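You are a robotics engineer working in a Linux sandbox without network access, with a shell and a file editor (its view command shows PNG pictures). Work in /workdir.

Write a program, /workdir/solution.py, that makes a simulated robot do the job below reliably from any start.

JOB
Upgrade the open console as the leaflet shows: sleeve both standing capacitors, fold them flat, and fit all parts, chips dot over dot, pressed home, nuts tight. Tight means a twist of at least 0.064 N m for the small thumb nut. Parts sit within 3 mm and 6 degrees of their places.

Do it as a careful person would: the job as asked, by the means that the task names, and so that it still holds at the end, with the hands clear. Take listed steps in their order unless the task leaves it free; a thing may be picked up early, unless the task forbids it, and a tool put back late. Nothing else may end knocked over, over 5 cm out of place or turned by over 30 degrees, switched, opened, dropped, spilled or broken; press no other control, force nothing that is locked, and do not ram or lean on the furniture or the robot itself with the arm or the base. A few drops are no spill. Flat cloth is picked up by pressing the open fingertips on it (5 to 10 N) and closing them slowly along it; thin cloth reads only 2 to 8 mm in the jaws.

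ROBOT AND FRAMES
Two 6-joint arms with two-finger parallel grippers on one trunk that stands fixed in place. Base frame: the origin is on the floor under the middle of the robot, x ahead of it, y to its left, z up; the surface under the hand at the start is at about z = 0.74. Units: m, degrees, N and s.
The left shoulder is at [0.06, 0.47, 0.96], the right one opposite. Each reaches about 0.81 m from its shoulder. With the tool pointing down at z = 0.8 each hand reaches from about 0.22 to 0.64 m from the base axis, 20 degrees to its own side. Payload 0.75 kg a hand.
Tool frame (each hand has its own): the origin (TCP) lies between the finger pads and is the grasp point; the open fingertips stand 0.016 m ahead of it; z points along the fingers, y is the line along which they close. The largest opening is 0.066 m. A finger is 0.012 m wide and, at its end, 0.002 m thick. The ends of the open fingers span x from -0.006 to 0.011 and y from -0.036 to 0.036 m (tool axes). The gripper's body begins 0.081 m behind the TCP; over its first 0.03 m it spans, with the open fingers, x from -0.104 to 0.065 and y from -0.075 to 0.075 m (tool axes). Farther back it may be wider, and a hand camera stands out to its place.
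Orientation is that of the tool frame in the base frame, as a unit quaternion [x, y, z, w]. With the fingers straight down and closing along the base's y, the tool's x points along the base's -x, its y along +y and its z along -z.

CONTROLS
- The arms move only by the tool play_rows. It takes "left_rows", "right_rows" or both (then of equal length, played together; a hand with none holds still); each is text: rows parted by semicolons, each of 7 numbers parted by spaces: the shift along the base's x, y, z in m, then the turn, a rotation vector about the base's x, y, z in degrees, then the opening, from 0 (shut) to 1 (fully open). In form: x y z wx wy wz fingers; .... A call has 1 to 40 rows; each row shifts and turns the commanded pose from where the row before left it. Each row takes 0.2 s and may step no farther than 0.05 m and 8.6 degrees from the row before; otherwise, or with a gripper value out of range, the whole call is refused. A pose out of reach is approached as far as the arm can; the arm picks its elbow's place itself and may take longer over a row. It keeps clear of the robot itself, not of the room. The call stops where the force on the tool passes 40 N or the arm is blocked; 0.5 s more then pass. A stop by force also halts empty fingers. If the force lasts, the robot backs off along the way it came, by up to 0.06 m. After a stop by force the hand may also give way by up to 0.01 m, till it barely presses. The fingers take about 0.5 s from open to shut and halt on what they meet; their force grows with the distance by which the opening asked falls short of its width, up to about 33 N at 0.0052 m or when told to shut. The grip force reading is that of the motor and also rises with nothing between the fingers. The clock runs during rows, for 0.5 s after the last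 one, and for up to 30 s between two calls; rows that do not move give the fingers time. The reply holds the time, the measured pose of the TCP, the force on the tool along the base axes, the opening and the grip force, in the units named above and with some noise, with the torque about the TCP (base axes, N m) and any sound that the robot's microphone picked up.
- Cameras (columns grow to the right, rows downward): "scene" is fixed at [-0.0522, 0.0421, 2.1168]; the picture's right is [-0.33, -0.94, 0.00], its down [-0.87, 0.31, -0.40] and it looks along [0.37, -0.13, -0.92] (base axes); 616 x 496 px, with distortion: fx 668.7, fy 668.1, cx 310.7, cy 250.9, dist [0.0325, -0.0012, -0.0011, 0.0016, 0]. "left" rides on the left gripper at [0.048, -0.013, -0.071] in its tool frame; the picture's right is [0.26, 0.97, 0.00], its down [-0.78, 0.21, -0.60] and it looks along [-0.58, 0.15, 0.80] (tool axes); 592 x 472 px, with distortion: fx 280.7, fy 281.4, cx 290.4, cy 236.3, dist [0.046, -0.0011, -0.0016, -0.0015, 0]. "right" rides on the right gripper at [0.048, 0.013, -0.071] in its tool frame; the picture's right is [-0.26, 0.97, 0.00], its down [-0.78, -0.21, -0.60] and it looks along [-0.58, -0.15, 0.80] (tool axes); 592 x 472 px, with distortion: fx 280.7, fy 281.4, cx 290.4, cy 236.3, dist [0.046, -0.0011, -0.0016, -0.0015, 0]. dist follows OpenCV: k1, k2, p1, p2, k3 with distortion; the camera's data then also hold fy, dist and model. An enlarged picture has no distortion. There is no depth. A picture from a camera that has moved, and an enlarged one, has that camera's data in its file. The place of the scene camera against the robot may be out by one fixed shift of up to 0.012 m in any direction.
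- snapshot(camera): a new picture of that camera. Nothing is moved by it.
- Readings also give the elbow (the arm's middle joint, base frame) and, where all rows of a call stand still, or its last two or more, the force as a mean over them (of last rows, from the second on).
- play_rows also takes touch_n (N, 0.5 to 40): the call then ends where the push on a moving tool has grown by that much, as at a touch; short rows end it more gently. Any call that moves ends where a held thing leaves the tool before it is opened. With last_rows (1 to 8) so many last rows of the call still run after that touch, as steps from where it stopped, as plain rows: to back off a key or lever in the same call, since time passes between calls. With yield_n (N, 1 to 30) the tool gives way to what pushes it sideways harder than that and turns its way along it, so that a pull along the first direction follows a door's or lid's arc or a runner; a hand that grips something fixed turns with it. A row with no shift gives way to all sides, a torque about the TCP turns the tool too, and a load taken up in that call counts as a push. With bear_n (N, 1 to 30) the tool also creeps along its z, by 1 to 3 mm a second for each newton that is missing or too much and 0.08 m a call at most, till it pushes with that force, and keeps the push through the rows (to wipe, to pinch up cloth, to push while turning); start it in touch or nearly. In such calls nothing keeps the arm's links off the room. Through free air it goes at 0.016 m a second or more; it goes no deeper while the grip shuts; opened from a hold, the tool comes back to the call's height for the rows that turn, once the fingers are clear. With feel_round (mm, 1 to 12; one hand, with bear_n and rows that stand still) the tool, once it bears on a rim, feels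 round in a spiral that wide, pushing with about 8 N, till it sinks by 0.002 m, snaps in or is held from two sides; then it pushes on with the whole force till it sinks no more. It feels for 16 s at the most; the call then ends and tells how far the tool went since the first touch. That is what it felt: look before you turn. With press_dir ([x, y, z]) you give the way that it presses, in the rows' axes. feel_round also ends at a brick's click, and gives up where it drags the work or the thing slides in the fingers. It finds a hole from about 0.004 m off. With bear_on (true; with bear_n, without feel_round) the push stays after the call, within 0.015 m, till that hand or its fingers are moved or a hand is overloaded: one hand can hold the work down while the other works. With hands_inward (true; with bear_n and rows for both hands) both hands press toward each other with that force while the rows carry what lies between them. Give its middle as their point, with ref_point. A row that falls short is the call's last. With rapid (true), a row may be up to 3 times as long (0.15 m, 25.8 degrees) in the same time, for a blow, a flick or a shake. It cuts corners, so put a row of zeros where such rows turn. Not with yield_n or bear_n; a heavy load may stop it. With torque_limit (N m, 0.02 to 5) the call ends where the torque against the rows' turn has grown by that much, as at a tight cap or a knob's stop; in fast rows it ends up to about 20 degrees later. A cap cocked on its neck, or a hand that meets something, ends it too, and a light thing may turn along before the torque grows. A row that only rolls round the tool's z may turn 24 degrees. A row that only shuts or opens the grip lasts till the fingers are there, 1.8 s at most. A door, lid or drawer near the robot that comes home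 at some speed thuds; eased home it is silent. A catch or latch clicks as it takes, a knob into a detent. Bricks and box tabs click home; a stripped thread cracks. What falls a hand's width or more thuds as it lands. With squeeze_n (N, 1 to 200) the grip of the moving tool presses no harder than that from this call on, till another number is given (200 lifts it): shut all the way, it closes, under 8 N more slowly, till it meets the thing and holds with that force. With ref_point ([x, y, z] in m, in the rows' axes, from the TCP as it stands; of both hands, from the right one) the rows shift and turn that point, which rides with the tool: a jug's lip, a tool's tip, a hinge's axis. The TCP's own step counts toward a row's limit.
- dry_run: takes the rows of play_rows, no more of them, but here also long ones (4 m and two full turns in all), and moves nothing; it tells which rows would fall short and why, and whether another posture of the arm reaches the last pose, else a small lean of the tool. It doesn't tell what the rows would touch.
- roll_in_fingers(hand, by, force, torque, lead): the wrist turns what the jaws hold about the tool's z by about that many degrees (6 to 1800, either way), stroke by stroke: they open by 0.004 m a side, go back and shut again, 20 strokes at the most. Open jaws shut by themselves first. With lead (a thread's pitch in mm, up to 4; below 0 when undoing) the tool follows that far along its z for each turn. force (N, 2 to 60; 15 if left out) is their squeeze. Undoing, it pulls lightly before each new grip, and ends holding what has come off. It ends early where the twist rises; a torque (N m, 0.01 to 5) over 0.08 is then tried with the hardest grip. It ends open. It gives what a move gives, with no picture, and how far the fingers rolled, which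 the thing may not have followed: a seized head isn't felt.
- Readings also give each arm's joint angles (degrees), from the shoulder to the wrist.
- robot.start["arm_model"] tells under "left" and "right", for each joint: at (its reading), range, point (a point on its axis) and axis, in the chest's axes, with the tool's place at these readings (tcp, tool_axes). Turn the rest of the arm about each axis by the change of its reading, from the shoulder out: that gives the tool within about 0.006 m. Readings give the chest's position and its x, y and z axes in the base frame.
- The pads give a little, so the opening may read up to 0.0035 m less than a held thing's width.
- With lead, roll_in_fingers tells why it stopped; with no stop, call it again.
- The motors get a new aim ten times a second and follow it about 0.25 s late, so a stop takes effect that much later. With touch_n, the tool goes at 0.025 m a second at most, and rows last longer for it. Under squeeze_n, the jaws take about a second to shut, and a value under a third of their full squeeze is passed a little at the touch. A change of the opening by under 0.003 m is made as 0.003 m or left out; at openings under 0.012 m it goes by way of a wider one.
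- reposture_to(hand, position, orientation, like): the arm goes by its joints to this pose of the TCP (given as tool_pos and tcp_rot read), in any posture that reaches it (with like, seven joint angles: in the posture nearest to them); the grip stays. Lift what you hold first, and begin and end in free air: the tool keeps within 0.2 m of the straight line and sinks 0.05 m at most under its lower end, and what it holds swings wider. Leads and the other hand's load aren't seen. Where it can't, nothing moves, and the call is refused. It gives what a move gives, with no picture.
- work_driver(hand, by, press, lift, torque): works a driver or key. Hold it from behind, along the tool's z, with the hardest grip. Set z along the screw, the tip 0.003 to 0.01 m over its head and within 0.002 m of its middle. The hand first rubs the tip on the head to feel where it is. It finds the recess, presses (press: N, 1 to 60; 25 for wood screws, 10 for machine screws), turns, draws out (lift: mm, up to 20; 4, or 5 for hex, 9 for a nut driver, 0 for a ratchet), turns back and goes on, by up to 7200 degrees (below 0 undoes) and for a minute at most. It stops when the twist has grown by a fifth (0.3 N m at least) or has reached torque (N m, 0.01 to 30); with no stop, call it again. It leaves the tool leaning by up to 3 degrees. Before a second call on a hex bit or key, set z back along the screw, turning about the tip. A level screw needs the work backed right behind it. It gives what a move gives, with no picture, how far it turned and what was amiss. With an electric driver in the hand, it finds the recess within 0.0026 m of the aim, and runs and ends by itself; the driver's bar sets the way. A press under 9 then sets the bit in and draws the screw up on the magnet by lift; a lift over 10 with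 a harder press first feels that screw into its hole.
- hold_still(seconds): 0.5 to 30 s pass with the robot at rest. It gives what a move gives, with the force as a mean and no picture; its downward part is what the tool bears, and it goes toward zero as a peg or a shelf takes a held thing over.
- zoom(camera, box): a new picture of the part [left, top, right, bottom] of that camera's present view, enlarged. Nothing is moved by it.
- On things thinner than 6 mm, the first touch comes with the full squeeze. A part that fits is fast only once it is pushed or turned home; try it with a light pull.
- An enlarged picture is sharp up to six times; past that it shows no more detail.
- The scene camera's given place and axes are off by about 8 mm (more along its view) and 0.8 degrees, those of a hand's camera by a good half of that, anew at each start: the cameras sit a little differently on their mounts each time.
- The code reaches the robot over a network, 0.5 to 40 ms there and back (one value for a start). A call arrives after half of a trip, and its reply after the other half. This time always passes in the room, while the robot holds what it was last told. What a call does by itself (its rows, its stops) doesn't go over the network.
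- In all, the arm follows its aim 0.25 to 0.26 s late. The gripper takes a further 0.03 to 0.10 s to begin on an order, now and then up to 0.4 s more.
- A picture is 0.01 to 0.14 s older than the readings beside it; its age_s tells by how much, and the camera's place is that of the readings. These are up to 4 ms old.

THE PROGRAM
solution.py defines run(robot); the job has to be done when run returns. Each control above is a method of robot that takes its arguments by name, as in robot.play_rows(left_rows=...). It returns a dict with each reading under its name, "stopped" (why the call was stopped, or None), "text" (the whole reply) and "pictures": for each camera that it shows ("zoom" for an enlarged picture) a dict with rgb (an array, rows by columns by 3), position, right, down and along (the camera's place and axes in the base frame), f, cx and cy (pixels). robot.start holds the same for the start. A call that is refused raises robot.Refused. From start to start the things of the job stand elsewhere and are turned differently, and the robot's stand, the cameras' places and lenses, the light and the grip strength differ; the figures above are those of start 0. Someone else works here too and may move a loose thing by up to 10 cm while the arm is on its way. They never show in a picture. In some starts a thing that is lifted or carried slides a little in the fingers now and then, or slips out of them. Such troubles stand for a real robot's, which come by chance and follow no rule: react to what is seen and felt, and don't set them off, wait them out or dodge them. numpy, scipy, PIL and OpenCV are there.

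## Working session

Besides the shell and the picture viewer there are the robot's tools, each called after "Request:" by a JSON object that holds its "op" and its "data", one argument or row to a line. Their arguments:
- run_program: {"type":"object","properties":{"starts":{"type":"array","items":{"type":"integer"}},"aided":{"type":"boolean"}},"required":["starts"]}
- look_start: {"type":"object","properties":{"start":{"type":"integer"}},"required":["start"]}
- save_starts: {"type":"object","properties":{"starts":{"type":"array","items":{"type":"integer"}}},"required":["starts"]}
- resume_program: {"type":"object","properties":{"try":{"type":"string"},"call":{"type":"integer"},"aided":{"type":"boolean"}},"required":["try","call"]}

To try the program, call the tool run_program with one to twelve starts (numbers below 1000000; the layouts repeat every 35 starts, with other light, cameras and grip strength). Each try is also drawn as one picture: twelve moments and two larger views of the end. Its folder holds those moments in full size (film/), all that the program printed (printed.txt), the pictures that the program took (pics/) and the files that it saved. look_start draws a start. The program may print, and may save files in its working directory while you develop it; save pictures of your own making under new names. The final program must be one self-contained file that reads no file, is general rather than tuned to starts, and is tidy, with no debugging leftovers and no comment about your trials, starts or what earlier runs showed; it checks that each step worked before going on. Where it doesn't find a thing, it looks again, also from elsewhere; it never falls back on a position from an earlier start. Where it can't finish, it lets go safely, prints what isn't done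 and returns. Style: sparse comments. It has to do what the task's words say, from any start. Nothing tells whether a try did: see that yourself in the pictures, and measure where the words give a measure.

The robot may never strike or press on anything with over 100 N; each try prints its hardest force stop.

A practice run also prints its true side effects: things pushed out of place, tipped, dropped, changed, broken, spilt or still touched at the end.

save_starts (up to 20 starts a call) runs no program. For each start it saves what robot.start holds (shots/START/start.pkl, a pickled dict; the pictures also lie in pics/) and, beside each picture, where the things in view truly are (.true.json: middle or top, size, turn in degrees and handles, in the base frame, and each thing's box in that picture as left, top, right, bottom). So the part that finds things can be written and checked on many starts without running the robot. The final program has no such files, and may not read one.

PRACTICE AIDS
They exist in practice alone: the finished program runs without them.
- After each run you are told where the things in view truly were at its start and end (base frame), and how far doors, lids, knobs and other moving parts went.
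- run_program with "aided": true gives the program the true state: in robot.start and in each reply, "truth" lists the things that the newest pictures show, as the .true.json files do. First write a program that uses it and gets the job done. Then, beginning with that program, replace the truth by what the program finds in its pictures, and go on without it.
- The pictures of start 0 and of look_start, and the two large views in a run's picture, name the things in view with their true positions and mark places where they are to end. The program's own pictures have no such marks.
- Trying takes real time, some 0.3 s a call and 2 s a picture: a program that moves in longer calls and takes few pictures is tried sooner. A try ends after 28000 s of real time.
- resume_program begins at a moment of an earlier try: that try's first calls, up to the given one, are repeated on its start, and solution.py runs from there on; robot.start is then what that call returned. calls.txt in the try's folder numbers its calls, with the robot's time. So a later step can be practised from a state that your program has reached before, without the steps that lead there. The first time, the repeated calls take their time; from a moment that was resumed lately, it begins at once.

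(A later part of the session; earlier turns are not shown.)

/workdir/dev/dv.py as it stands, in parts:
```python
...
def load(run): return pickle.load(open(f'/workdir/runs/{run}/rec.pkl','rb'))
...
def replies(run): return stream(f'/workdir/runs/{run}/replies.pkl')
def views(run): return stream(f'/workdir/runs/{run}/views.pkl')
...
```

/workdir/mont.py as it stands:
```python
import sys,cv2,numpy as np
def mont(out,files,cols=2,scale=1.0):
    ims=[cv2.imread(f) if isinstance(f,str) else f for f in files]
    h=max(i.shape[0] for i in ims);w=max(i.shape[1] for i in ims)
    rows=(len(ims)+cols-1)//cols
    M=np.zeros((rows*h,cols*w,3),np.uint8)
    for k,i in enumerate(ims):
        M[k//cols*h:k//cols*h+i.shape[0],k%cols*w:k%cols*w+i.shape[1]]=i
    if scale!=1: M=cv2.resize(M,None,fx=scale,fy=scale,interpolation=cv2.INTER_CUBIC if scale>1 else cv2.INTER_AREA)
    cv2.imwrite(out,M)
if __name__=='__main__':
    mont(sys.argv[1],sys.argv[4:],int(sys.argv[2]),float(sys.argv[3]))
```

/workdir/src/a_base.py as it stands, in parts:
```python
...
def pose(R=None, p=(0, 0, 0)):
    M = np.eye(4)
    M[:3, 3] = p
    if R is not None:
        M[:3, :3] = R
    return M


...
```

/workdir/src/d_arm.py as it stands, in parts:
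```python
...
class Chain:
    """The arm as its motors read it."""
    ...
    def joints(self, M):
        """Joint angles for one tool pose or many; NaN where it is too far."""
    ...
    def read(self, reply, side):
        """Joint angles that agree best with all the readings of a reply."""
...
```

```bash
cd /workdir; cat src/c_hand.py src/c_models.py src/d_arm.py
```

```text
from b_shape import *


# ---------------------------------------------------------------- the fingers as their own camera sees them
# Points of the finger on the tool's +y side, with y counted from half the opening.

TIP = 16.0
BLADE = np.array([[8.3, 0, 16], [-1.5, 0, 15.8], [8.3, 1.8, 16], [-1.5, 1.8, 15.8], [18.3, 23.8, -34], [18.3, 5, -34],
                  [-30.1, 7.9, -63], [-30.1, 30, -63]])
KNUCKLE = np.array([[18, 4.5, -34], [18, 24, -34], [23.5, 5.5, -40], [23.5, 30, -40], [28.5, 6.5, -48],
                    [28.5, 36, -48], [30.5, 7, -56], [30.5, 40, -56], [28.5, 8, -71], [28.5, 40, -71],
                    [-30.1, 7.9, -63], [-30.1, 40, -63]])


def both_fingers(points, gap):
    return [(points + [0, gap / 2, 0]) * [1, side, 1] for side in (-1, 1)]


class FingerOutline:
    def __init__(self, gap):
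        lines = ((BLADE[1], np.array([-16.7, 4.16, -26]), -EX, 50), (BLADE[0], BLADE[1], EZ, 10),
                 (BLADE[2], BLADE[4], unit(EX + EY + EZ), 50))
        rows = np.concatenate([np.c_[a + np.linspace(0.05, 0.9, n)[:, None] * (b - a),
                                     np.tile(np.r_[unit(b - a), out], (n, 1))] for a, b, out, n in lines])
        rows[:, 1] += gap / 2
        self.rows = np.r_[rows, rows * np.tile([1, -1, 1], 3)]

    def edges(self, eye, keep=None):
        rows = self.rows if keep is None else self.rows[keep(self.rows[:, :3])]
        ones = np.ones(len(rows))
        return rows[:, :3], rows[:, 3:6], rows[:, 6:], -ones, ones, 30 * ones, np.arange(len(rows))


def block_fingers(view, mount, gap):
    for points in both_fingers(BLADE, gap) + both_fingers(KNUCKLE, gap):
        c = apply(inv(mount), points)
        c[:, 2] = np.maximum(c[:, 2], 4)
        cv2.fillConvexPoly(view.blocked, cv2.convexHull(view.pixel(c).astype(np.int32)), 1)
    view.blocked = cv2.dilate(view.blocked, np.ones((3, 3), np.uint8), iterations=int(2 + view.f / 350))
from c_hand import *


# ---------------------------------------------------------------- the console
# Console frame: origin under its middle, x along it towards the A/V socket, y towards the cartridge slot.

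PCB, SOCKET_TOP = 20.0, 24.4
CAPACITORS, CAP_PIVOT, CAP_TOP = ((-84, 2), (-52, 2)), 28.0, 52.0
STUDS, STUD_TOP = ((-20, -4), (70, -4)), 38.8


def socket(x, y, pins, length, foot, top):
    rings = [rod(x + (i - (pins - 1) / 2) * 2.54, y + s * 7.62, 1.9, top, 1, 'gold', weight=0.6)
             for i in range(pins) for s in (-1, 1)]
    return [box(span(x, length), span(y, 20), (foot, top - 0.1), -1, 'black', corner=0.5),
            box(span(x, length - 8), span(y, 8), (top, top), 1, 'green'),
            rod(x - length / 2 + 2, y, 2.7, top, 1, 'white')] + rings


def outline(xs, ys, width=0.9):
    return ([box(span(x, width), ys, (PCB, PCB), 1, weight=0.5) for x in xs]
            + [box(xs, span(y, width), (PCB, PCB), 1, weight=0.5) for y in ys])


def console_pieces():
    pieces = [box(261, 171.5, (2, 17.5), -1, corner=8, weight=0.3),
              box(249, 158.5, (PCB, PCB), 1, corner=4, weight=0.4)]
    for x, y, pins, length in ((-84, -56, 12, 33), (-30, -56, 12, 33), (28, -56, 14, 38), (25, -4, 20, 53)):
        pieces += socket(x, y, pins, length, PCB, SOCKET_TOP)
    pieces += [box(span(88, 52.7), span(-57.3, 14), (22.6, 24.3), -1, weight=0.5),
               box(span(104, 14), span(40, 48), (PCB, 27.1), 1, corner=0.5),
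               box(span(104, 5.4), span(40, 36.4), (27.1, 27.1), -1),
               box(span(24, 55.6), span(56, 8.7), (PCB, 34.8), -1, corner=0.5),
               box(span(-102, 26.6), span(42, 50.6), (PCB, 41.7), 0, corner=1, weight=0.6),
               box(span(-102, 25.4), span(42, 49.5), (41.8, 41.8), -1, corner=1, weight=0.6),
               box(span(-52, 14.2), span(58, 8.2), (22.6, 22.6), 1),
               box(span(-52, 9.9), span(58, 4.2), (22.8, 32.7), -1),
               box(span(-52, 10), span(59.6, 1), (32.7, 38.5), 0, weight=0.3),
               rod(76, 64, 9.7, (PCB, 33.2), -1), rod(-110, -8, 6.5, (PCB, 41.2)),
               box(span(-111, 11), span(-28.7, 3.8), (PCB, 32.5), corner=2, weight=0.3)]
    pieces += [rod(x, y, 3.5, (PCB, STUD_TOP), weight=0.4) for x, y in STUDS]
    pieces += [rod(x, y, 4.5, (22.3, 26.7), -1) for x, y in ((-76.1, 68.2), (-28.1, 70.2), (69.9, 36.2))]
    pieces += [box(span(24 + (i - 7.5) * 3, 1.55), span(56 + s * 1.8, 2), (34.9, 34.9), 1, weight=0.6)
               for i in range(16) for s in (-1, 1)]
    pieces += [box(span(x, 6), span(-72.1, 2.3), (21.8, 21.8), 1, corner=0.8) for x in (-106, -57, -2, 54)]
    pieces += [box(span(x, w), span(y, h), (21.9, 21.9), 1, weight=0.6) for x, y, w, h in (
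        (-52.3, 25.9, 37, 5.8), (28.3, 29.9, 42.8, 5.8), (104.1, -11.3, 5.9, 23.6),
        (-84, -17.3, 5.8, 23.6), (-52, -17.3, 5.8, 23.6))]
    pieces += outline((-29.8, 80), (-25.25, 17)) + outline((-90.4, -77.6), (-35.3, 5))
    pieces += outline((-58.2, -45.6), (-35.3, 5))
    pieces += [box(span(x, w), 150, (PCB, PCB), 1, weight=0.5) for x, w in ((-122.6, 2.9), (123, 3.6))]
    pieces += [box(238, span(y, 2.9), (PCB, PCB), 1, weight=0.5) for y in (-77.6, 77.6)]
    return pieces
from c_models import *


# ---------------------------------------------------------------- kinematics
# Joint vector: heading, shoulder, elbow, forearm roll, wrist pitch, hand roll.

def spin(axis, a):
    R = np.zeros(np.shape(a) + (3, 3))
    j, k = (axis + 1) % 3, (axis + 2) % 3
    R[..., axis, axis] = 1
    R[..., j, j] = R[..., k, k] = np.cos(a)
    R[..., k, j], R[..., j, k] = np.sin(a), -np.sin(a)
    return R


class Chain:
    """The arm as its motors read it."""

    def __init__(self, start, side):
        model = start['arm_model'][side]
        at = np.array(model['point']) * 1000
        self.shoulder = at[1] + np.array(start['chest position']) * 1000
        self.upper, self.fore = norm(at[3] - at[1]), norm(at[5] - at[3])
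        self.hand = norm(np.array(model['tcp']) * 1000 - at[5])
        self.sign = np.sign(model['axis'][0][2])
        outward = rot(EZ, self.sign * model['at'][0] * DEG) @ EX
        self.lean = np.arctan2((at[3] - at[1]) @ outward, (at[3] - at[1])[2]) - model['at'][1] * DEG

    def frames(self, q):
        """Tool pose, and each joint's axis and a point on it."""
        heading = spin(2, q[0])
        elbow = self.shoulder + heading @ spin(1, q[1] + self.lean)[:, 2] * self.upper
        fore = heading @ spin(1, q[1] + q[2])
        wrist = elbow + fore[:, 2] * self.fore
        rolled = fore @ spin(2, q[3])
        R = rolled @ spin(1, q[4]) @ spin(2, q[5])
        axes = np.array([EZ, heading[:, 1], heading[:, 1], fore[:, 2], rolled[:, 1], R[:, 2]])
        points = np.array([self.shoulder, self.shoulder, elbow, wrist, wrist, wrist])
        return pose(R, wrist + R[:, 2] * self.hand), axes, points

    def tool(self, q):
        return self.frames(q)[0]

    def jacobian(self, q):
        M, axes, points = self.frames(q)
        return np.r_[np.cross(axes, M[:3, 3] - points).T, axes.T]

    def joints(self, M):
        """Joint angles for one tool pose or many; NaN where it is too far."""
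        w = M[..., :3, 3] - self.hand * M[..., :3, 2] - self.shoulder
        r, d = norm(w[..., :2]), norm(w)
        c = (self.upper ** 2 + d * d - self.fore ** 2) / (2 * self.upper * d)
        a = np.arctan2(r, w[..., 2]) - np.arccos(np.where(np.abs(c) < 1, c, np.nan))
        b = np.arctan2(r - self.upper * np.sin(a), w[..., 2] - self.upper * np.cos(a))
        heading = np.arctan2(w[..., 1], w[..., 0])
        W = np.swapaxes(spin(2, heading) @ spin(1, b), -1, -2) @ M[..., :3, :3]
        return np.stack([heading, a - self.lean, b - a + self.lean, np.arctan2(W[..., 1, 2], W[..., 0, 2]),
                         np.arccos(np.clip(W[..., 2, 2], -1, 1)), np.arctan2(W[..., 2, 1], -W[..., 2, 0])], -1)

    def read(self, reply, side):
        """Joint angles that agree best with all the readings of a reply."""
        angles = np.array(reply[side + '_joint angles'])[[0, 1, 3, 4, 5, 6]] * DEG
        q = angles * [self.sign, 1, 1, self.sign, 1, self.sign]
        M, axes, points = self.frames(q)
        R = Rotation.from_quat(reply[side + '_tcp_rot']).as_matrix()
        elbow = np.cross(axes, points[2] - points).T * (np.arange(6) < 2)
        J = np.r_[self.jacobian(q), elbow, np.eye(6)]
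        miss = np.r_[np.array(reply[side + '_tool_pos']) * 1000 - M[:3, 3], rotvec(R @ M[:3, :3].T),
                     np.array(reply[side + '_elbow']) * 1000 - points[2], np.zeros(6)]
        w = 1 / np.repeat([0.08, 0.06 * DEG, 0.1, 0.05 * DEG], [3, 3, 3, 6])
        return q + np.linalg.lstsq(J * w[:, None], miss * w, rcond=None)[0]


LOWEST = np.array([-100, -60, 34, -115, 14, -165]) * DEG
HIGHEST = np.array([100, 66, 150, 115, 118, 165]) * DEG
SAG = np.array([0, -1.4, -0.25, 0, 0, 0]) * DEG
SLACK = np.array([0.11, 1.1, 0.3, 0.08, 0.08, 0.08]) * DEG
GIVE = np.array([0.6, 0.55, 0.45, 0.9, 1.2, 2.0]) * DEG / 1000
JAWS = 66.0


class Trouble(Exception):
    """A step that did not go as planned."""


class Arm:
    """One arm: moves it in spite of friction, and learns from pictures where it truly is."""

    def __init__(self, robot, side):
        self.robot, self.side = robot, side
        self.chain = Chain(robot.start, side)
        self.offsets, self.base, self.sightings = np.zeros(6), np.eye(4), []
        self.note(robot.start)
        self.mount = inv(self.chain.tool(self.q)) @ camera_pose(robot.start['pictures'][side])
        self.opening, self.squeeze = JAWS, None
        self.lose_aim()

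    def note(self, reply):
        self.reply, self.q = reply, self.chain.read(reply, self.side)
        self.gap = reply[self.side + '_finger_gap'] * 1000
        self.force = np.array(reply[self.side + '_force'])

    def lose_aim(self):
        self.aim, self.goal = self.chain.tool(self.q), self.q.copy()
        self.bias, self.slack = SAG.copy(), np.zeros(6)

    def tool_at(self, q):
        return self.base @ self.chain.tool(q + self.offsets)

    @property
    def tool(self):
        return self.tool_at(self.q)

    def solve(self, M):
        return self.chain.joints(inv(self.base) @ M) - self.offsets

    def reaches(self, q, spare=0.0):
        return np.all((q > LOWEST + spare) & (q < HIGHEST - spare), -1)

    def repose(self, q):
        """Goes to a pose in free air in a way that makes the commanded pose known."""
        M = self.chain.tool(q)
        like = np.insert(q * [self.chain.sign, 1, 1, self.chain.sign, 1, self.chain.sign], 2, 0) / DEG
        self.note(self.robot.reposture_to(hand=self.side, position=list(M[:3, 3] / 1000), like=list(like),
                                          orientation=list(Rotation.from_matrix(M[:3, :3]).as_quat())))
        self.lose_aim()
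        if not self.reply['stopped']:
            self.aim, self.slack = M, np.clip((q - self.q - SAG) / SLACK, -1, 1)

    def send(self, aims, pace=1.0, rest=0, **options):
        """Plays rows through the commanded poses; pace is the share of the longest allowed row."""
        rows = []
        for M in aims:
            move, turn = M[:3, 3] - self.aim[:3, 3], rotvec(M[:3, :3] @ self.aim[:3, :3].T) / DEG
            n = int(max(norm(move) / 49, norm(turn) / 8.5) / pace) + 1
            rows += [np.r_[move / 1000, turn] / n] * n
            self.aim = M
        rows += [np.zeros(6)] * rest
        for first in range(0, len(rows), 40):
            text = ';'.join(' '.join(f'{v:.6f}' for v in (*row, self.opening / JAWS)) for row in rows[first:first + 40])
            self.note(self.robot.play_rows(**{self.side + '_rows': text}, **options))
            if self.reply['stopped']:
                self.lose_aim()
                raise Trouble(self.reply['stopped'])

    def through(self, qs, pace=1.0, rest=1, learn=True):
        """Moves through joint poses, leading each joint by its friction."""
        aims, first = [], self.goal
        for q in qs:
            way = np.clip((q - self.goal) / (0.1 * DEG), -1, 1)
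            self.slack = self.slack + np.abs(way) * (np.sign(way) - self.slack)
            self.goal = q
            aims.append(self.chain.tool(q + self.bias + SLACK * self.slack))
        self.send(aims, pace, rest)
        if learn:
            spread = np.linalg.inv(self.chain.jacobian(self.q)) * np.repeat([0.15, 0.2 * DEG], 3)
            doubt = np.diag((np.array([0.08, 0.25, 0.15, 0.08, 0.08, 0.08]) * DEG) ** 2
                            + min(norm(self.goal - first) * 0.02, 0.5 * DEG) ** 2)
            error = doubt @ np.linalg.solve(doubt + spread @ spread.T, self.q - self.goal)
            self.goal = self.goal + error
            self.bias = np.clip(self.bias - error, SAG - 1.5 * DEG, SAG + 1.5 * DEG)

    def line(self, M, step=12.0, **how):
        """Moves the tool along a straight line."""
        here = self.tool_at(self.goal)
        far, turn = apart(here, M)
        n = int(max(far / step, turn / (6 * DEG))) + 1
        qs = self.solve(np.array([blend(here, M, (k + 1) / n) for k in range(n)]))
        if not np.all(self.reaches(qs, -3.5 * DEG)):
            raise Trouble('out of reach')
        self.through(qs, **how)

    def grip(self, opening, squeeze=None):
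        self.opening = float(np.clip(opening, 0, JAWS))
        self.send([], rest=1, **({'squeeze_n': squeeze} if squeeze else {}))

    def push(self, force, at=None, rest=1):
        """Adds a force, in the world's axes, to what holds the tool at its goal."""
        M, axes, points = self.chain.frames(self.goal)
        at = M[:3, 3] if at is None else apply(M, at)
        torque = np.cross(axes, at - points) @ (self.base[:3, :3].T @ force)
        self.send([self.chain.tool(self.goal + self.bias + SLACK * self.slack + GIVE * torque)], 0.3, rest)

    def look(self, box=(0, 0, 592, 472)):
        self.note(self.robot.hold_still(seconds=0.5))
        picture = self.robot.zoom(camera=self.side, box=[int(round(v)) for v in box])['pictures']['zoom']
        view = View(picture, self.tool @ self.mount)
        block_fingers(view, self.mount, self.gap)
        spy.keep(view, self)  #dev
        return view

    def look_at(self, point, size):
        """An enlarged picture that is about size wide at the point."""
        lens = self.robot.start['pictures'][self.side]
        height, width = lens['rgb'].shape[:2]
        c = apply(inv(self.tool @ self.mount), point)
        u = c[:2] / max(c[2], 1) * lens['f'] + [lens['cx'], lens['cy']]
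        share = np.clip(size * lens['f'] / max(c[2], 1) / height, 1 / 6, 1)
        extent = share * np.array([width, height])
        corner = np.clip(u - extent / 2, 0, [width, height] - extent)
        return self.look(np.r_[corner, corner + extent])

    def find_mount(self):
        """Measures where the camera sits on the hand from the outline of the fingers."""
        shots = []
        for opening in (22, JAWS):
            self.grip(opening)
            view = self.look()
            view.blocked[:] = 0
            view.camera = self.mount
            shots.append((FingerOutline(self.gap), view))
        best = None
        for depth in (0, -7, 7):
            M = shift(self.mount[:3, 2] * depth)
            for reach in (30, 8):
                prior, scores = stiffness(6, 0.5), []
                for outline, view in shots:
                    fit = fit_edges(outline, view, M, reach, prior, M if scores else np.eye(4))
                    M, prior = fit.pose, prior + fit.info
                    scores.append(fit.score)
            if best is None or sum(scores) > best[0]:
                best = sum(scores), M
        if best[0] > 1.2:
            self.mount = inv(best[1]) @ self.mount
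        return best[0] > 1.2

    def learn(self, tool, info):
        """Takes in a true tool pose, with its information in the tool's axes, for the present readings."""
        self.sightings.append((self.q, tool, info))
        prior = np.r_[np.array([1.2, 0.7, 0.9, 3, 2, 3]) * DEG, 60, 60, 1.5, np.array([0.15, 0.15, 10]) * DEG] ** -2
        about = shift(450, 0, 750)
        x = np.r_[self.offsets, untwist(inv(about) @ self.base @ about)]
        for _ in range(4):
            A, b = np.diag(prior), -prior * x
            for q, true, weight in self.sightings:
                M = self.tool_at(q)
                back = np.kron(np.eye(2), M[:3, :3].T)
                moved = np.eye(6)
                moved[:3, 3:] = np.cross(np.eye(3), M[:3, 3] - about[:3, 3]).T
                turned = np.kron(np.eye(2), self.base[:3, :3]) @ self.chain.jacobian(q + self.offsets)
                J, miss = back @ np.c_[turned, moved], untwist(inv(M) @ true)
                weight = weight / (1 + (miss @ weight @ miss / 40 if len(self.sightings) > 3 else 0))
                A, b = A + J.T @ weight @ J, b + J.T @ weight @ miss
            x = x + np.linalg.solve(A, b)
            self.offsets, self.base = x[:6], about @ twist(x[6:]) @ inv(about)


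def camera_pose(picture):
    u, _, v = np.linalg.svd(np.array([picture['right'], picture['down'], picture['along']]).T)
    return pose(u @ v, np.array(picture['position']) * 1000)


def carried(info, X):
    """The information on a pose M, restated for the pose M X."""
    A = np.kron(np.eye(2), X[:3, :3])
    A[:3, 3:] = np.cross(X[:3, 3], X[:3, :3].T).T
    return A.T @ info @ A
```

```bash
cd /workdir; cat src/e_room.py src/f_bench.py solution.py dev/spy.py dev/dv.py
```

```text
from d_arm import *


# ---------------------------------------------------------------- room for the hand

def lattice(lo, hi, step):
    """Points on the faces of a box."""
    axes = [np.linspace(a, b, int(np.ceil((b - a) / step)) + 1) for a, b in zip(lo, hi)]
    P = np.stack(np.meshgrid(*axes), -1).reshape(-1, 3)
    return P[np.any((P <= np.array(lo) + 1e-6) | (P >= np.array(hi) - 1e-6), 1)]


def finger_points(levels, step):
    rings = []
    for z in levels:
        d = TIP - z
        lo, hi = (-2 - 0.364 * d, 0.09 * d, z), (8.8 + 0.2 * d + 0.5 * max(d - 50, 0), min(2 + 0.44 * d, 32), z)
        P = lattice(lo, hi, step)
        rings.append(P[np.any((P <= lo)[:, :2] | (P >= hi)[:, :2], 1)])
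    return np.concatenate(rings)


FINGER_END = finger_points((16, 13, 9, 5, 0, -5, -10, -16), 3.2)
FINGER_ROOT = finger_points((-24, -34, -44, -56, -70), 11)
HAND_BODY = np.concatenate([lattice((-38, -75, -111), (38, 75, -79), 16), lattice((-106, -24, -140), (-45, 24, -93), 16),
                            lattice((38, -28, -95), (62, 28, -66), 16), lattice((-42, -42, -240), (42, 42, -130), 45)])


def corners(lo, hi):
    return np.array([[x, y, z] for x in (lo[0], hi[0]) for y in (lo[1], hi[1]) for z in (lo[2], hi[2])])


class Terrain:
    """Heights over the table, on a grid of one millimetre."""

    ORIGIN, SIZE = np.array([100, -760]), (850, 1460)

    def __init__(self, level):
        self.fine = np.full(self.SIZE, level, np.float32) if np.isscalar(level) else level.copy()
        self._wide = None

    def raise_to(self, points, height):
        hull = cv2.convexHull(np.round((points[:, :2] - self.ORIGIN)[:, ::-1]).astype(np.int32))
        (x0, y0), (x1, y1) = np.maximum(hull.min((0, 1)), 0), np.maximum(hull.max((0, 1)) + 1, 0)
        patch = self.fine[y0:y1, x0:x1]
        if patch.size:
            np.maximum(patch, cv2.fillConvexPoly(np.zeros_like(patch), hull - [x0, y0], float(height)), out=patch)
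        self._wide = None

    def add(self, pieces, M):
        for p in pieces:
            if p.flat:
                continue
            P = corners(p.lo, p.hi)
            if p.round:
                middle, across = (p.lo + p.hi) / 2, np.arange(3) != p.axis
                turns = [rot(np.eye(3)[p.axis], a) for a in np.arange(3) * 30 * DEG]
                P = np.concatenate([(P - middle) * np.where(across, 0.72, 1) @ R + middle for R in turns])
            P = apply(M, P)
            self.raise_to(P, P[:, 2].max())

    def height(self, P, wide=False):
        if wide and self._wide is None:
            self._wide = cv2.dilate(self.fine, np.ones((17, 17), np.uint8))
        i = np.clip((P[..., 0] - self.ORIGIN[0] + 0.5).astype(int), 0, self.SIZE[0] - 1)
        j = np.clip((P[..., 1] - self.ORIGIN[1] + 0.5).astype(int), 0, self.SIZE[1] - 1)
        return (self._wide if wide else self.fine)[i, j]

    def over(self, tools, points, wide):
        """How high above the terrain the lowest of the points stands, for each tool pose."""
        P = np.einsum('nij,pj->npi', tools[:, :3, :3], points) + tools[:, None, :3, 3]
        return np.min(P[..., 2] - self.height(P, wide), 1)

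    def body_room(self, tools, gap):
        return self.over(tools, np.concatenate([HAND_BODY] + both_fingers(FINGER_ROOT, gap)), True)

    def tip_room(self, tools, gap, wide=False):
        return self.over(tools, np.concatenate(both_fingers(FINGER_END[::3 if wide else 1], gap)), wide)

    def room(self, tools, gap, load=None):
        room = np.minimum(self.body_room(tools, gap), self.tip_room(tools, gap, True))
        return room if load is None else np.minimum(room, self.over(tools, load, True))


def poses(R, p):
    M = np.zeros((len(R), 4, 4))
    M[:, :3, :3], M[:, :3, 3], M[:, 3, 3] = R, p, 1
    return M


def hand_turns(leans, headings=12, rolls=18):
    """Orientations of a hand that points down, or leans by one of the given angles."""
    out = [rot([np.cos(a), np.sin(a), 0], lean * DEG) @ spin(2, np.arange(rolls) * 2 * np.pi / rolls) @ rot(EY, np.pi)
           for lean in leans for a in np.arange(headings if lean else 1) * 2 * np.pi / headings]
    return np.concatenate(out)


def effort(q, since):
    return np.max(np.abs(q - since) * [1.5, 1.5, 1, 1, 1, 1], -1)


def travel(arm, q, terrain, load=None):
    """Moves by the joints to q, over everything in between."""
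    up, home = np.array([0, -1, 0, 0, 1, 0]), np.array([0, -8, 100, 0, 85, 0]) * DEG

    def leg(a, b):
        return np.linspace(a, b, int(np.max(np.abs(b - a)) / (3 * DEG)) + 2)[1:]

    def room(qs):
        return terrain.room(np.array([arm.tool_at(x) for x in qs]), max(arm.gap, arm.opening), load)

    ends = room([arm.goal, q])
    short = effort(q, arm.goal) < 12 * DEG
    for draw_in in (0, 0.3, 0.7):
        for lift in np.array([0, 2.5, 5, 8, 12, 17, 24]) * DEG:
            a, b = (np.clip(x + lift * up, np.minimum(LOWEST, x), np.maximum(HIGHEST, x)) for x in (arm.goal, q))
            c, d = (x + draw_in * (home - x) * [0, 1, 1, 0, 1, 0] for x in (a, b))
            legs = leg(arm.goal, a), np.r_[leg(a, c), leg(c, d), leg(d, b)], leg(b, q)
            needs = min(ends[0] - 2, 10), min(ends.min() - 2, 12) if short else 24, min(ends[1] - 2, 10)
            if all(room(part).min() >= need for part, need in zip(legs, needs)):
                ways = [part for part, length in zip(legs, (lift, 1, lift)) if length]
                arm.through(np.concatenate([np.r_[part, part[-1:]] for part in ways]), 0.9)
                return
    raise Trouble('no free way for the arm')


def viewpoints(arm, point, distance, terrain, load=None, pixel=(0.0, -0.42)):
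    """Joint poses that show the point clear of the fingers, and how far from straight down each looks."""
    R = hand_turns((0, 10, 20, 30, 42))
    ray = arm.mount[:3, :3] @ unit(np.r_[pixel, 1])
    tools = poses(R, point - R @ (arm.mount[:3, 3] + distance * ray))
    q = arm.solve(tools)
    good = np.flatnonzero(arm.reaches(q, 2 * DEG) & (np.abs(q[:, 3]) < 70 * DEG))
    good = good[terrain.room(tools[good], JAWS, load) > 14] if len(good) else good
    return q[good], R[good] @ ray
from e_room import *


# ---------------------------------------------------------------- the bench

TABLE, FLOOR = 740.0, 745.0
CONSOLE = Shape(console_pieces(), 2.0)
PARKED = {'left': (290, 410, 1010), 'right': (290, -470, 1010)}


def level(M, z):
    """The same place and heading, level and at the given height."""
    return pose(rot(EZ, np.arctan2(M[1, 0], M[0, 0])), (M[0, 3], M[1, 3], z))


def green_outline(view):
    """The middle and heading of the largest green patch, and whether it has the board's size."""
    rgb = view.soft(1.5)
    green = (rgb[..., 1] > 1.12 * rgb[..., 0] + 6) & (rgb[..., 1] > 1.08 * rgb[..., 2] + 3) & (view.blocked == 0)
    green = cv2.morphologyEx(green.astype(np.uint8), cv2.MORPH_CLOSE, np.ones((7, 7), np.uint8))
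    patches = cv2.findContours(cv2.morphologyEx(green, cv2.MORPH_OPEN, np.ones((5, 5), np.uint8)),
                               cv2.RETR_EXTERNAL, cv2.CHAIN_APPROX_NONE)[0]
    grounds = [view.on_level(c[:, 0], FLOOR + PCB)[:, :2].astype(np.float32) for c in patches]
    grounds = [g for g in grounds if norm(g.mean(0) - [470, -50]) < 300]
    if not grounds:
        return None
    middle, size, heading = cv2.minAreaRect(max(grounds, key=cv2.contourArea))
    return pose(rot(EZ, (heading + 90 * (size[0] < size[1])) * DEG), (*middle, FLOOR))


class Bench:
    def __init__(self, robot):
        self.robot = robot
        self.arms = [Arm(robot, side) for side in ('right', 'left')]
        self.console = None
        self.random = np.random.default_rng(0)

    def terrain(self):
        land = Terrain(TABLE + 15)
        land.raise_to(corners((300, -260, 0), (640, 140, 0)), FLOOR + 62)
        land.raise_to(corners((380, 505, 0), (950, 700, 0)), 2000)
        for rise in range(0, 320, 10):
            land.raise_to(corners((620 + rise * 0.3, -430, 0), (950, 220, 0)), TABLE + rise + 10)
        return land

    def parking(self, arm):
        return arm.solve(pose(rot(EY, np.pi), PARKED[arm.side]))

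    def park(self, arm):
        travel(arm, self.parking(arm), self.terrain())

    def find_console(self, arm):
        """Finds the console with no knowledge of where it stands."""
        aim = np.array([470, -50, FLOOR + PCB])
        for attempt in range(6):
            q, rays = viewpoints(arm, aim, 380, self.terrain())
            cost = angle(rays, -EZ) + 0.3 * np.abs(q[:, 5] - q[:, 0]) + self.random.uniform(0, 0.2 * attempt, len(q))
            travel(arm, q[np.argmin(cost)], self.terrain())
            view = arm.look()
            M = green_outline(view)
            if M is not None:
                fits = [fit_edges(CONSOLE, view, M @ pose(rot(EZ, turn)), reach, stiffness(30, 8))
                        for turn in (0, np.pi) for reach in (12, 24)]
                fit = max(fits, key=lambda f: f.score)
                spy.log('find', [f.score for f in fits], fit.seen); spy.show(view, 'find', (CONSOLE, fit.pose))  #dev
                if fit.score > 0.55:
                    return view, fit
                aim = apply(M, [0, 0, PCB])
        raise Trouble('the console was not found')

    def take_sighting(self, arm, view, fit):
        tool = inv(fit.pose) @ view.camera @ inv(arm.mount)
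        doubt = 0.3 * np.linalg.inv(carried(fit.info, tool)) + np.linalg.inv(stiffness(0.35, 0.12))
        arm.learn(self.console @ tool, np.linalg.inv(doubt))

    def calibrate(self, arm):
        """Learns the arm's errors from pictures of the console, taken in unlike postures."""
        view, fit = self.find_console(arm)
        first = self.console is None
        if first:
            self.console = level(fit.pose, FLOOR)
        self.take_sighting(arm, view, fit)
        for attempt in range(14):
            point = self.console[:3, 3] + [-20, 50 if arm.side == 'left' else -50, PCB]
            q, rays = viewpoints(arm, point, (230, 190, 160)[min(attempt, 2)], self.terrain())
            seen = np.array([s[0] for s in arm.sightings])
            novelty = np.min(norm((q[:, None] - seen) * [3, 1.5, 1, 1, 2, 0.5]), 1)
            cost = 0.25 * effort(q, arm.goal) - novelty + 3 * np.maximum(angle(rays, -EZ) - 40 * DEG, 0)
            travel(arm, q[np.argmin(cost + self.random.uniform(0, 0.2, len(q)))], self.terrain())
            view = arm.look((60, 0, 532, 376))
            fit = fit_edges(CONSOLE, view, self.console, 40 if attempt < 3 else 16, stiffness(20, 6))
            fit = fit_edges(CONSOLE, view, fit.pose, 8, stiffness(20, 6))
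            spy.log('cal', fit.score, fit.seen, untwist(inv(self.console) @ fit.pose) / [1, 1, 1, DEG, DEG, DEG])  #dev
            if fit.score > 0.6 and fit.seen > 300:
                self.take_sighting(arm, view, fit)
            if len(arm.sightings) >= 7:
                break
        if len(arm.sightings) < 4:
            raise Trouble('the console could not be measured')
        if first:
            back = inv(level(arm.base, 0))
            self.console, arm.base = back @ self.console, back @ arm.base
            arm.sightings = [(q, back @ tool, info) for q, tool, info in arm.sightings]
        spy.log('calibrated', arm.side, arm.offsets / DEG, untwist(arm.base), untwist(self.console))  #dev

    def prepare(self):
        for arm in self.arms:
            arm.repose(self.parking(arm))
        for arm in self.arms:
            ok = arm.find_mount()
            spy.log('mount', ok, arm.mount[:3, 3])  #dev
import sys; sys.path[:0]=['/workdir/dev','/workdir/src']
from f_bench import *
def run(robot):
    robot=spy.start(robot);b=Bench(robot);b.prepare();rng=np.random.default_rng(0)
    for arm in b.arms:
        b.calibrate(arm)
        L=arm.side=='left';land=b.terrain()
        def go(X,d,cost,**kw):
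            q,rays=viewpoints(arm,np.array(X,float),d,land,**kw)
            if not len(q): return False
            travel(arm,q[np.argmin(cost(q,rays))],land);return True
        for y in ((60,300) if L else (-180,-420)):
            for x in (340,480,620):
                if go([x,y,745],330,lambda q,r:angle(r,-EZ)+.5*np.abs(q[:,5]-q[:,0])):
                    arm.look((148,0,444,236));spy.state('survey',console=b.console)
        if go([660,-50,800],400,lambda q,r:angle(r,np.array([1,0,-1.2]))+.3*np.abs(q[:,5]-q[:,0])): arm.look();spy.state('leaflet')
        land=Terrain(land.fine);land.fine[land.fine==FLOOR+62]=TABLE+15;land.add(CONSOLE.pieces,b.console);land.raise_to(apply(b.console,corners((-90,-5,0),(-45,8,0))),805)
        things=[t for t in robot.truth if 'yaw' in t and 'console' not in t['name'] and (t['centre'][1]>-0.05)==L]
        for t in things:
            X=np.array(t['centre'])*1000;land.raise_to(corners(X-max(t['size'])*500,X+max(t['size'])*500),t['foot_top_z'][1]*1000)
        for t in sorted(things,key=lambda t:t['centre'][1]):
            X=np.array(t['centre'])*1000;seen=[]
            for k in range(3):
                def cost(q,r):
                    c=.12*effort(q,arm.goal)+(angle(r,-EZ) if not seen else -np.min([angle(r,s) for s in seen],0))
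                    seen.append(r[np.argmin(c)]);return c
                if go(X,150,cost,pixel=(0,-.36)): arm.look_at(X,max(t['size'])*1250+12);spy.state('thing',thing=t)
        # descents
        for k in range(4):
            X=apply(b.console,[0,0,75])+[-40+rng.uniform(-20,20),(1 if L else -1)*rng.uniform(60,120),0]
            M=pose(rot(EZ,rng.uniform(-1.5,1.5))@rot(EY,np.pi),X)
            if not arm.reaches(arm.solve(M)): continue
            travel(arm,arm.solve(shift(0,0,40)@M),land)
            for h in (22,20,12,7,4,2,1,0,0,0):
                T=shift(0,0,h)@M;arm.line(T);e=arm.tool
                spy.log('desc',h,e[:3,3]-T[:3,3],rotvec(e[:3,:3]@T[:3,:3].T)/DEG,(arm.bias-SAG)/DEG)
        b.park(arm)
import pickle,time,os,numpy as np,cv2
class Spy:
    """counts calls, gathers truth, logs replies"""
    def __init__(s,robot):
        s._r=robot;s.start=robot.start;s.Refused=robot.Refused;s.n=0;s.truth=[];s.t=0
        s.f=open('replies.pkl','wb');s._keep('start',{},robot.start)
    def _keep(s,name,kw,r):
        for t in r.get('truth') or []:
            s.truth=[o for o in s.truth if o['name']!=t['name'] or (np.linalg.norm(np.subtract(o['centre'],t['centre']))>0.008 and any(k in t['name'] for k in('sleeve','spacer','nut','static','capac')))]+[t]
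        s.t=r.get('t',s.t)
        d={k:v for k,v in r.items() if k!='pictures'};d['pictures']={c:{k:v for k,v in p.items() if k!='rgb'} for c,p in (r.get('pictures') or {}).items()}
        pickle.dump((s.n,name,kw,d),s.f);s.f.flush()
    def __getattr__(s,name):
        def call(**kw):
            s.n+=1
            r=getattr(s._r,name)(**kw);s._keep(name,kw,r);return r
        return call
S=None
def start(robot):
    global S,F,V
    S=Spy(robot);F=open('log.txt','w');V=open('views.pkl','wb');np.set_printoptions(precision=2,suppress=True,linewidth=200);return S
def log(*a):
    if S is None: print(*a);return
    print(f'[{S.n} {S.t:.0f}s]',*[round(float(x),2) if isinstance(x,(float,np.floating)) else x for x in a],file=F,flush=True)
def keep(view,arm,**kw):
    if S is None: return
    view.n=S.n
    pickle.dump(dict(n=S.n,side=arm.side,cam=view.camera,mount=arm.mount,gap=arm.gap,f=view.f,cx=view.middle[0],cy=view.middle[1],**kw),V);V.flush()
def state(tag,**kw):
    if S is not None: pickle.dump(dict(n=S.n,tag=tag,**kw),V);V.flush()
def show(view,tag,*items):
    if S is None: return
    from a_base import inv,apply
    im=np.ascontiguousarray((255*(view.rgb[...,::-1]/255.)**.75).astype(np.uint8))
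    for (shape,M),col in zip(items,[(0,255,255),(255,0,255),(0,0,255)]+[(255,255,0)]*50):
        L=inv(view.camera)@M
        for u in view.pixel(apply(L,shape.edges(inv(L)[:3,3])[0])):
            if np.abs(u).max()<3000: cv2.circle(im,tuple((u*16).astype(int)),14,col,-1,cv2.LINE_AA,4)
    cv2.putText(im,f'{getattr(view,"n",S.n)} {tag}',(4,16),0,0.55,(0,255,255),2)
    os.makedirs('dbg',exist_ok=True);cv2.imwrite(f'dbg/{getattr(view,"n",S.n):04d}_{tag.split()[0]}.jpg',im,[1,85])
import sys; sys.path[:0]=['/workdir/src','/workdir/dev','/workdir']
from b_shape import *
import pickle
from mont import mont
def load(run): return pickle.load(open(f'/workdir/runs/{run}/rec.pkl','rb'))
def camera_of(p):
    u,_,v=np.linalg.svd(np.array([p['right'],p['down'],p['along']]).T)
    return pose(u@v,np.array(p['position'])*1000)
def truthB(tr):
    t=[t for t in tr if t['name']=='open console'][0]
    return pose(rot(EZ,t['yaw']*DEG),[t['centre'][0]*1000,t['centre'][1]*1000,745])
def draw(view,shape,M,label=None,im=None,col=(0,255,255),scale=1):
    if im is None:
        im=np.ascontiguousarray(view.rgb[...,::-1]).copy()
        if scale!=1: im=cv2.resize(im,None,fx=scale,fy=scale,interpolation=cv2.INTER_CUBIC)
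    L=inv(view.camera)@M
    P=shape.edges(inv(L)[:3,3])[0]
    for u in view.pixel(apply(L,P)):
        if np.abs(u).max()<3000: cv2.circle(im,tuple((((u+.5)*scale-.5)*16).astype(int)),12,col,-1,cv2.LINE_AA,4)
    if label is not None: cv2.putText(im,str(label),(4,16),0,0.55,(0,255,255),2)
    return im
from scipy.spatial.transform import Rotation as Ro
def toolof(r,h): return pose(Ro.from_quat(r[h+'_tcp_rot']).as_matrix(),np.array(r[h+'_tool_pos'])*1000)
np.set_printoptions(precision=2,suppress=True,linewidth=170)
def stream(path):
    out=[];f=open(path,'rb')
    while True:
        try: out.append(pickle.load(f))
        except EOFError: return out
def replies(run): return stream(f'/workdir/runs/{run}/replies.pkl')
def views(run): return stream(f'/workdir/runs/{run}/views.pkl')
def view_of(run,d):
    from c_hand import block_fingers
    rgb=cv2.imread(f"/workdir/runs/{run}/pics/{d['n']:03d}_zoom.png")[...,::-1]
    v=View(dict(rgb=np.ascontiguousarray(rgb),f=d['f'],cx=d['cx'],cy=d['cy']),d['cam']);block_fingers(v,d['mount'],d['gap']);v.n=d['n'];return v
```

View /workdir/start0/pics/000_scene.png

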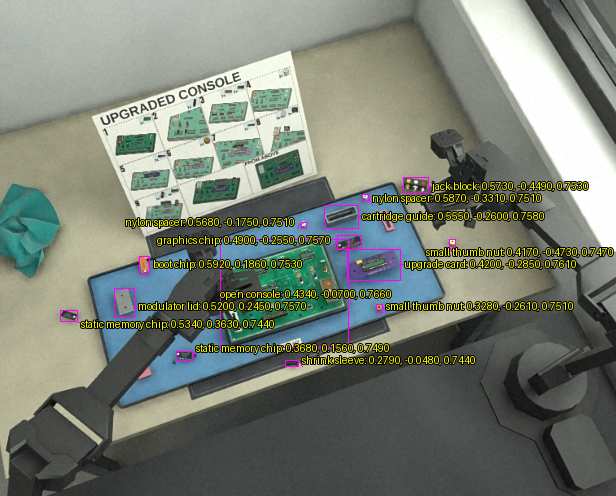

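```bash
cd /workdir; cat > dev/t6.py <<'E'
from dv import *
from d_arm import *
import sys
R=replies('007_start5')
st=R[0][3]
import pickle
start=pickle.load(open('/workdir/shots/5/start.pkl','rb'))
ch={s:Chain(start,s) for s in('left','right')}
aim={}
for n,name,kw,r in R[1:]:
    if name=='reposture_to':
        s=kw['hand'];aim[s]=pose(Ro.from_quat(kw['orientation']).as_matrix(),np.array(kw['position'])*1000)
    elif name=='play_rows':
        s='left' if 'left_rows' in kw else 'right'
        rows=np.array([[float(v) for v in x.split()] for x in kw[s+'_rows'].split(';')])
        for w in rows:
            aim[s]=pose(rot(w[3:6]*DEG)@aim[s][:3,:3],aim[s][:3,3]+w[:3]*1000)
        q=ch[s].read(r,s);qa=ch[s].joints(aim[s])
        if s=='right' and (n<120 or n%6==0): print(n,s[0],len(rows),'%.1f'%r['t'],(qa-q)/DEG,(q/DEG).round(0),r['text'][:0], [l[:150] for l in r['text'].split('\n') if 'short' in l or 'could' in l or 'reach' in l])
E
cd dev; python3 t6.py | head -100; python3 -c "
from dv import *
R=replies('007_start5');print(R[30][3]['text'])"
```

```text
3 r 1 4.8 [-0.16 -1.31 -0.01  0.01 -0.16 -0.13] [  0. -22. 123.  -0.  81.   0.]  []
6 r 1 6.8 [-0.2  -1.3  -0.06  0.1  -0.15 -0.21] [  0. -22. 123.  -0.  81.   0.]  []
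15 r 32 19.9 [ 0.09 -0.6  -0.38  0.21  0.03  0.04] [43. 34. 41.  7. 98. 44.]  []
18 r 32 29.0 [-0.03 -2.06  0.03  0.34 -0.33 -0.54] [ 47.  11. 114. -16.  27. -36.]  []
21 r 40 39.5 [-0.12 -0.08 -0.5   0.12 -0.06  0.17] [ 20.  29. 103.  63.  46.  59.]  []
22 r 2 40.4 [-0.13 -0.11 -0.54  0.1   0.03  0.07] [ 20.  29. 103.  63.  46.  59.]  []
25 r 40 50.6 [-0.02 -0.28 -0.61  0.07 -0.31 -0.3 ] [ 45.  35.  81.  -5.  58. 151.]  []
26 r 1 51.4 [-0.03 -0.29 -0.59  0.07 -0.29 -0.3 ] [ 45.  35.  81.  -5.  58. 151.]  []
29 r 18 57.2 [-0.11  0.03 -0.93  0.11  0.23  0.05] [ 38.  50.  52.  11.  85. 158.]  []
32 r 40 67.4 [-0.13 -2.75 -0.18  0.13 -0.   -0.47] [38. 41. 65. 12. 73. 51.]  []
33 r 24 72.7 [-0.05 -0.32 -0.31  0.06 -0.19  0.1 ] [37. 40. 71. 13. 63. -6.]  []
36 r 40 83.0 [ 0.05 -0.32 -0.62  0.2   0.06 -0.32] [  40.   48.   51.    8.   86. -116.]  []
37 r 19 87.4 [ 0.14 -0.63 -0.12 -0.17 -0.55 -0.1 ] [  41.   55.   43.    7.   92. -158.]  []
40 r 40 97.6 [-0.04 -2.54 -0.09  0.04 -0.03  0.59] [ 41.  31.  64.   9.  93. -51.]  []
41 r 35 105.1 [-0.09 -0.31 -0.3   0.04 -0.34  0.16] [41. 17. 81. 11. 90. 40.]  []
44 r 15 109.9 [-0.07 -0.21 -0.83  0.08  0.05  0.02] [ 28.  37.  48.  13. 100.  29.]  []
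47 r 8 113.2 [-0.22 -0.66 -0.12  0.02 -0.22 -0.17] [24. 43. 38. 10. 90. 24.]  []
50 r 27 120.4 [-0.15 -1.42 -0.41 -0.13  0.06 -0.28] [  9.  -4. 107.   6.  86.   8.]  []
53 r 17 125.6 [-0.11  0.11 -1.19 -0.15  0.62 -0.1 ] [ 6. 25. 70.  5. 95.  5.]  []
56 r 14 130.1 [-0.11 -0.6  -0.25 -0.16 -0.3  -0.19] [ 5. 41. 41.  4. 99.  5.]  []
59 r 21 136.0 [ 0.23 -2.71 -0.03 -0.45 -0.26  0.31] [ 54.  39.  38. -20.  85.  51.]  []
62 r 28 143.4 [-0.03 -2.37 -0.04 -0.06 -0.37  0.36] [ -3.  30. 100.  23.  35. 121.]  []
65 r 34 152.0 [ 0.05 -0.26 -0.51 -0.33 -0.47  0.07] [ 23.  40.  90. -48.  57.  95.]  []
68 r 38 161.5 [-0.2   0.3  -1.29  0.29  0.42  0.29] [ -9.  60.  43.  27.  95. 148.]  []
71 r 35 170.4 [-0.05  0.05 -0.26 -0.46  0.03  0.45] [ -1.  20. 119.  29.  26. 117.]  []
74 r 31 178.4 [ 0.01 -0.16 -0.53 -0.16 -0.02 -0.19] [ 26.  45.  82. -34.  78. 122.]  []
77 r 18 183.8 [-0.21 -0.43 -0.54  0.06 -0.29  0.09] [ 11.  55.  55.  -5.  99. 151.]  []
80 r 29 191.4 [-0.17 -0.29 -0.19 -0.17  0.16  0.37] [  8.  27. 104.  30.  39.  88.]  []
83 r 30 199.3 [ 0.01 -0.33 -0.75 -0.35 -0.08 -0.09] [ 35.  57.  56. -29.  94. 120.]  []
86 r 27 206.5 [ 0.03 -0.13 -0.22 -0.16  0.09 -0.21] [ 37.  30. 111. -63.  42.  89.]  []
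89 r 38 216.0 [-0.23 -0.05 -0.96  0.09  0.14  0.07] [ 13.  28. 102.  19.  65.  23.]  []
92 r 39 225.7 [-0.1  -0.34 -0.22  0.06 -0.06 -0.58] [ 53.  19. 133. -64.  46. 110.]  []
95 r 24 232.4 [-0.25 -0.32 -0.57 -0.02 -0.1  -0.19] [ 44.  38.  93. -25.  81. 156.]  []
98 r 35 241.3 [-0.18  0.04 -0.14 -0.34 -0.07  0.26] [ 19.   2. 146.  45.  20.  81.]  []
101 r 32 249.5 [-0.09 -0.23 -0.53 -0.37  0.22 -0.18] [ 42.  41.  88.  -8.  91. 145.]  []
104 r 25 256.4 [-0.33 -0.32  0.07 -0.34 -0.25 -0.11] [ 66.  18. 137. -57.  50. 135.]  []
107 r 33 264.9 [-0.21 -0.28 -0.81 -0.06 -0.07  0.3 ] [ 20.  30.  98.  10.  33. 155.]  []
110 r 25 271.7 [ 0.   -0.22 -0.89 -0.32  0.08 -0.36] [ 41.  52.  64. -38.  77. 115.]  []
113 r 29 279.3 [-0.24 -0.28 -0.42  0.44  0.21 -0.58] [ 29.  29. 103. -30.  25.  56.]  []
116 r 25 286.2 [ 0.03 -0.33 -0.44 -0.05  0.23  0.23] [42. 31. 99. 19. 66. 13.]  []
119 r 40 296.1 [-0.04  2.53 -0.03 -0.25 -2.5   0.13] [ 79.  28. 111. -41.  66. 109.]  ["right hand out of reach, approached as far as the arm can: row 40 (row 40: the arm would meet the robot's body; short by 0.02 m and 2.0 degrees)"]
120 r 2 297.0 [-0.04  2.51 -0.06 -0.24 -2.5   0.07] [ 79.  28. 111. -41.  66. 109.]  []
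126 r 33 312.1 [-0.16  2.46  1.38  4.55 -4.13 -6.26] [ 42.  20. 115.  28.  35. 103.]  []
132 r 26 326.6 [ 0.07  3.08 -0.37 -1.37 -1.65  1.03] [ 74.  25. 118. -60.  45.  84.]  []
138 r 2 336.6 [ 0.15  0.7   1.92  0.83 -4.12 -2.17] [ 41.  40.  73.   4.  69. 119.]  []
144 r 2 342.2 [-0.05  0.66  1.78  0.65 -3.66 -2.13] [ 40.  41.  74.   4.  66. 119.]  []
150 r 3 359.5 [ 0.34  2.01  0.13 -0.15 -1.55 -1.22] [ 40.  31.  87.   4.  60. -32.]  []
156 r 2 365.3 [ 0.39  1.89 -0.57 -0.28 -1.69 -1.19] [ 39.  33.  88.   4.  58. -33.]  []
162 r 2 376.0 [-0.26  1.71  0.43  0.85 -2.3  -2.04] [38. 36. 81.  4. 63. 30.]  []
168 r 2 381.6 [ 0.05  1.69  0.07  0.92 -1.7  -2.03] [38. 37. 81.  4. 62. 30.]  []
174 r 2 394.2 [ 0.01  0.88  1.35  0.81 -3.89 -2.22] [ 37.  38.  77.   4.  65. 122.]  []
180 r 40 407.6 [-0.31 -0.85  3.3   0.51 -2.73 -2.01] [  5. -18. 112.   4.  84.  19.]  []
t: 58.2
left_tool_pos: [0.2893, 0.4103, 1.0059]
left_tcp_rot: [-0.002, 1.0, 0.004, -0.009]
left_force: [0.6, -0.7, -0.4]
left_mean force: [1.31, -0.14, 0.06]
left_ft_torque: [0.03, -0.04, -0.04]
left_finger_gap: 0.0657
left_gripper_force: 0.1
left_joint angles: [14.7, -21.4, 0.0, 122.0, -0.1, 80.5, 14.8]
left_elbow: [0.008, 0.4841, 1.2611]
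right_tool_pos: [0.4595, -0.1094, 0.8507]
right_tcp_rot: [0.867, 0.486, -0.074, -0.081]
right_force: [-4.4, -3.2, 2.9]
right_mean force: [-4.42, -3.7, 2.49]
right_ft_torque: [-0.14, 0.15, 0.06]
right_finger_gap: 0.066
right_gripper_force: 0.1
right_joint angles: [38.2, 49.7, 0.0, 52.4, 10.6, 84.9, 158.0]
right_elbow: [0.2702, -0.3052, 1.1092]
chest position: [0.0, -0.0, 0.96]
chest axes: [[1.0, 0.0, 0.0], [0.0, 1.0, 0.0], [0.0, 0.0, 1.0]]
```

```bash
cd /workdir; cat dev/look.py mont.py; cat > dev/t7.py <<'E'
from dv import *
import sys
run=sys.argv[1];V=views(run);ims=[];k=0
for a,b in zip(V,V[1:]):
    if b.get('tag')=='thing':
        t=b['thing'];im=cv2.imread(f"/workdir/runs/{run}/pics/{a['n']:03d}_zoom.png")
        im=(255*(im/255.)**.7).astype(np.uint8)
        cv2.putText(im,f"{a['n']} {t['name'][:14]} t{t.get('tilt',0):.0f} y{t['yaw']:.0f}",(4,30),0,1.0,(0,255,255),2);ims.append(im)
print(len(ims))
for i in range(0,len(ims),12): mont(f'/workdir/tmp/{sys.argv[2]}{i//12}.png',ims[i:i+12],3,0.75)
E
cd dev; python3 t7.py 007_start5 a; python3 t7.py 007_start7 b
```

```text
from dv import *
import sys
def crop(d,size,px=300):
    v=View(d['pic'],d['cam']);X=np.array(d['thing']['centre'])*1000;u=v.project(X);k=px/(size*v.f/norm(X-v.camera[:3,3]))
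    im=cv2.warpAffine(v.rgb[...,::-1],np.array([[k,0,px/2-k*u[0]],[0,k,px/2-k*u[1]]]),(px,px),flags=cv2.INTER_CUBIC)
    return (255*(im/255.)**.7).astype(np.uint8)
if __name__=='__main__':
    P=pickle.load(open('tmp/parts.pkl','rb'));ims=[]
    for i,d in enumerate(P):
        if any(k in d['thing']['name'] for k in sys.argv[1].split(',')):
            im=crop(d,float(sys.argv[2]),int(sys.argv[3]));cv2.putText(im,f"{i} {d['thing'].get('tilt','')}",(3,14),0,.5,(0,255,255),2);ims.append(im)
    print(d['thing']);mont('tmp/a.png',ims[:40],int(sys.argv[4]),1)
import sys,cv2,numpy as np
def mont(out,files,cols=2,scale=1.0):
    ims=[cv2.imread(f) if isinstance(f,str) else f for f in files]
    h=max(i.shape[0] for i in ims);w=max(i.shape[1] for i in ims)
    rows=(len(ims)+cols-1)//cols
    M=np.zeros((rows*h,cols*w,3),np.uint8)
    for k,i in enumerate(ims):
        M[k//cols*h:k//cols*h+i.shape[0],k%cols*w:k%cols*w+i.shape[1]]=i
    if scale!=1: M=cv2.resize(M,None,fx=scale,fy=scale,interpolation=cv2.INTER_CUBIC if scale>1 else cv2.INTER_AREA)
    cv2.imwrite(out,M)
if __name__=='__main__':
    mont(sys.argv[1],sys.argv[4:],int(sys.argv[2]),float(sys.argv[3]))[ WARN:0@0.604] global loadsave.cpp:275 findDecoder imread_('/workdir/runs/007_start5/pics/064_zoom.png'): can't open/read file: check file path/integrity
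Traceback (most recent call last):
  File "/workdir/dev/t7.py", line 7, in <module>
    im=(255*(im/255.)**.7).astype(np.uint8)
             ~~^~~~~
TypeError: unsupported operand type(s) for /: 'NoneType' and 'float'
[ WARN:0@0.554] global loadsave.cpp:275 findDecoder imread_('/workdir/runs/007_start7/pics/061_zoom.png'): can't open/read file: check file path/integrity
Traceback (most recent call last):
  File "/workdir/dev/t7.py", line 7, in <module>
    im=(255*(im/255.)**.7).astype(np.uint8)
             ~~^~~~~
TypeError: unsupported operand type(s) for /: 'NoneType' and 'float'
```

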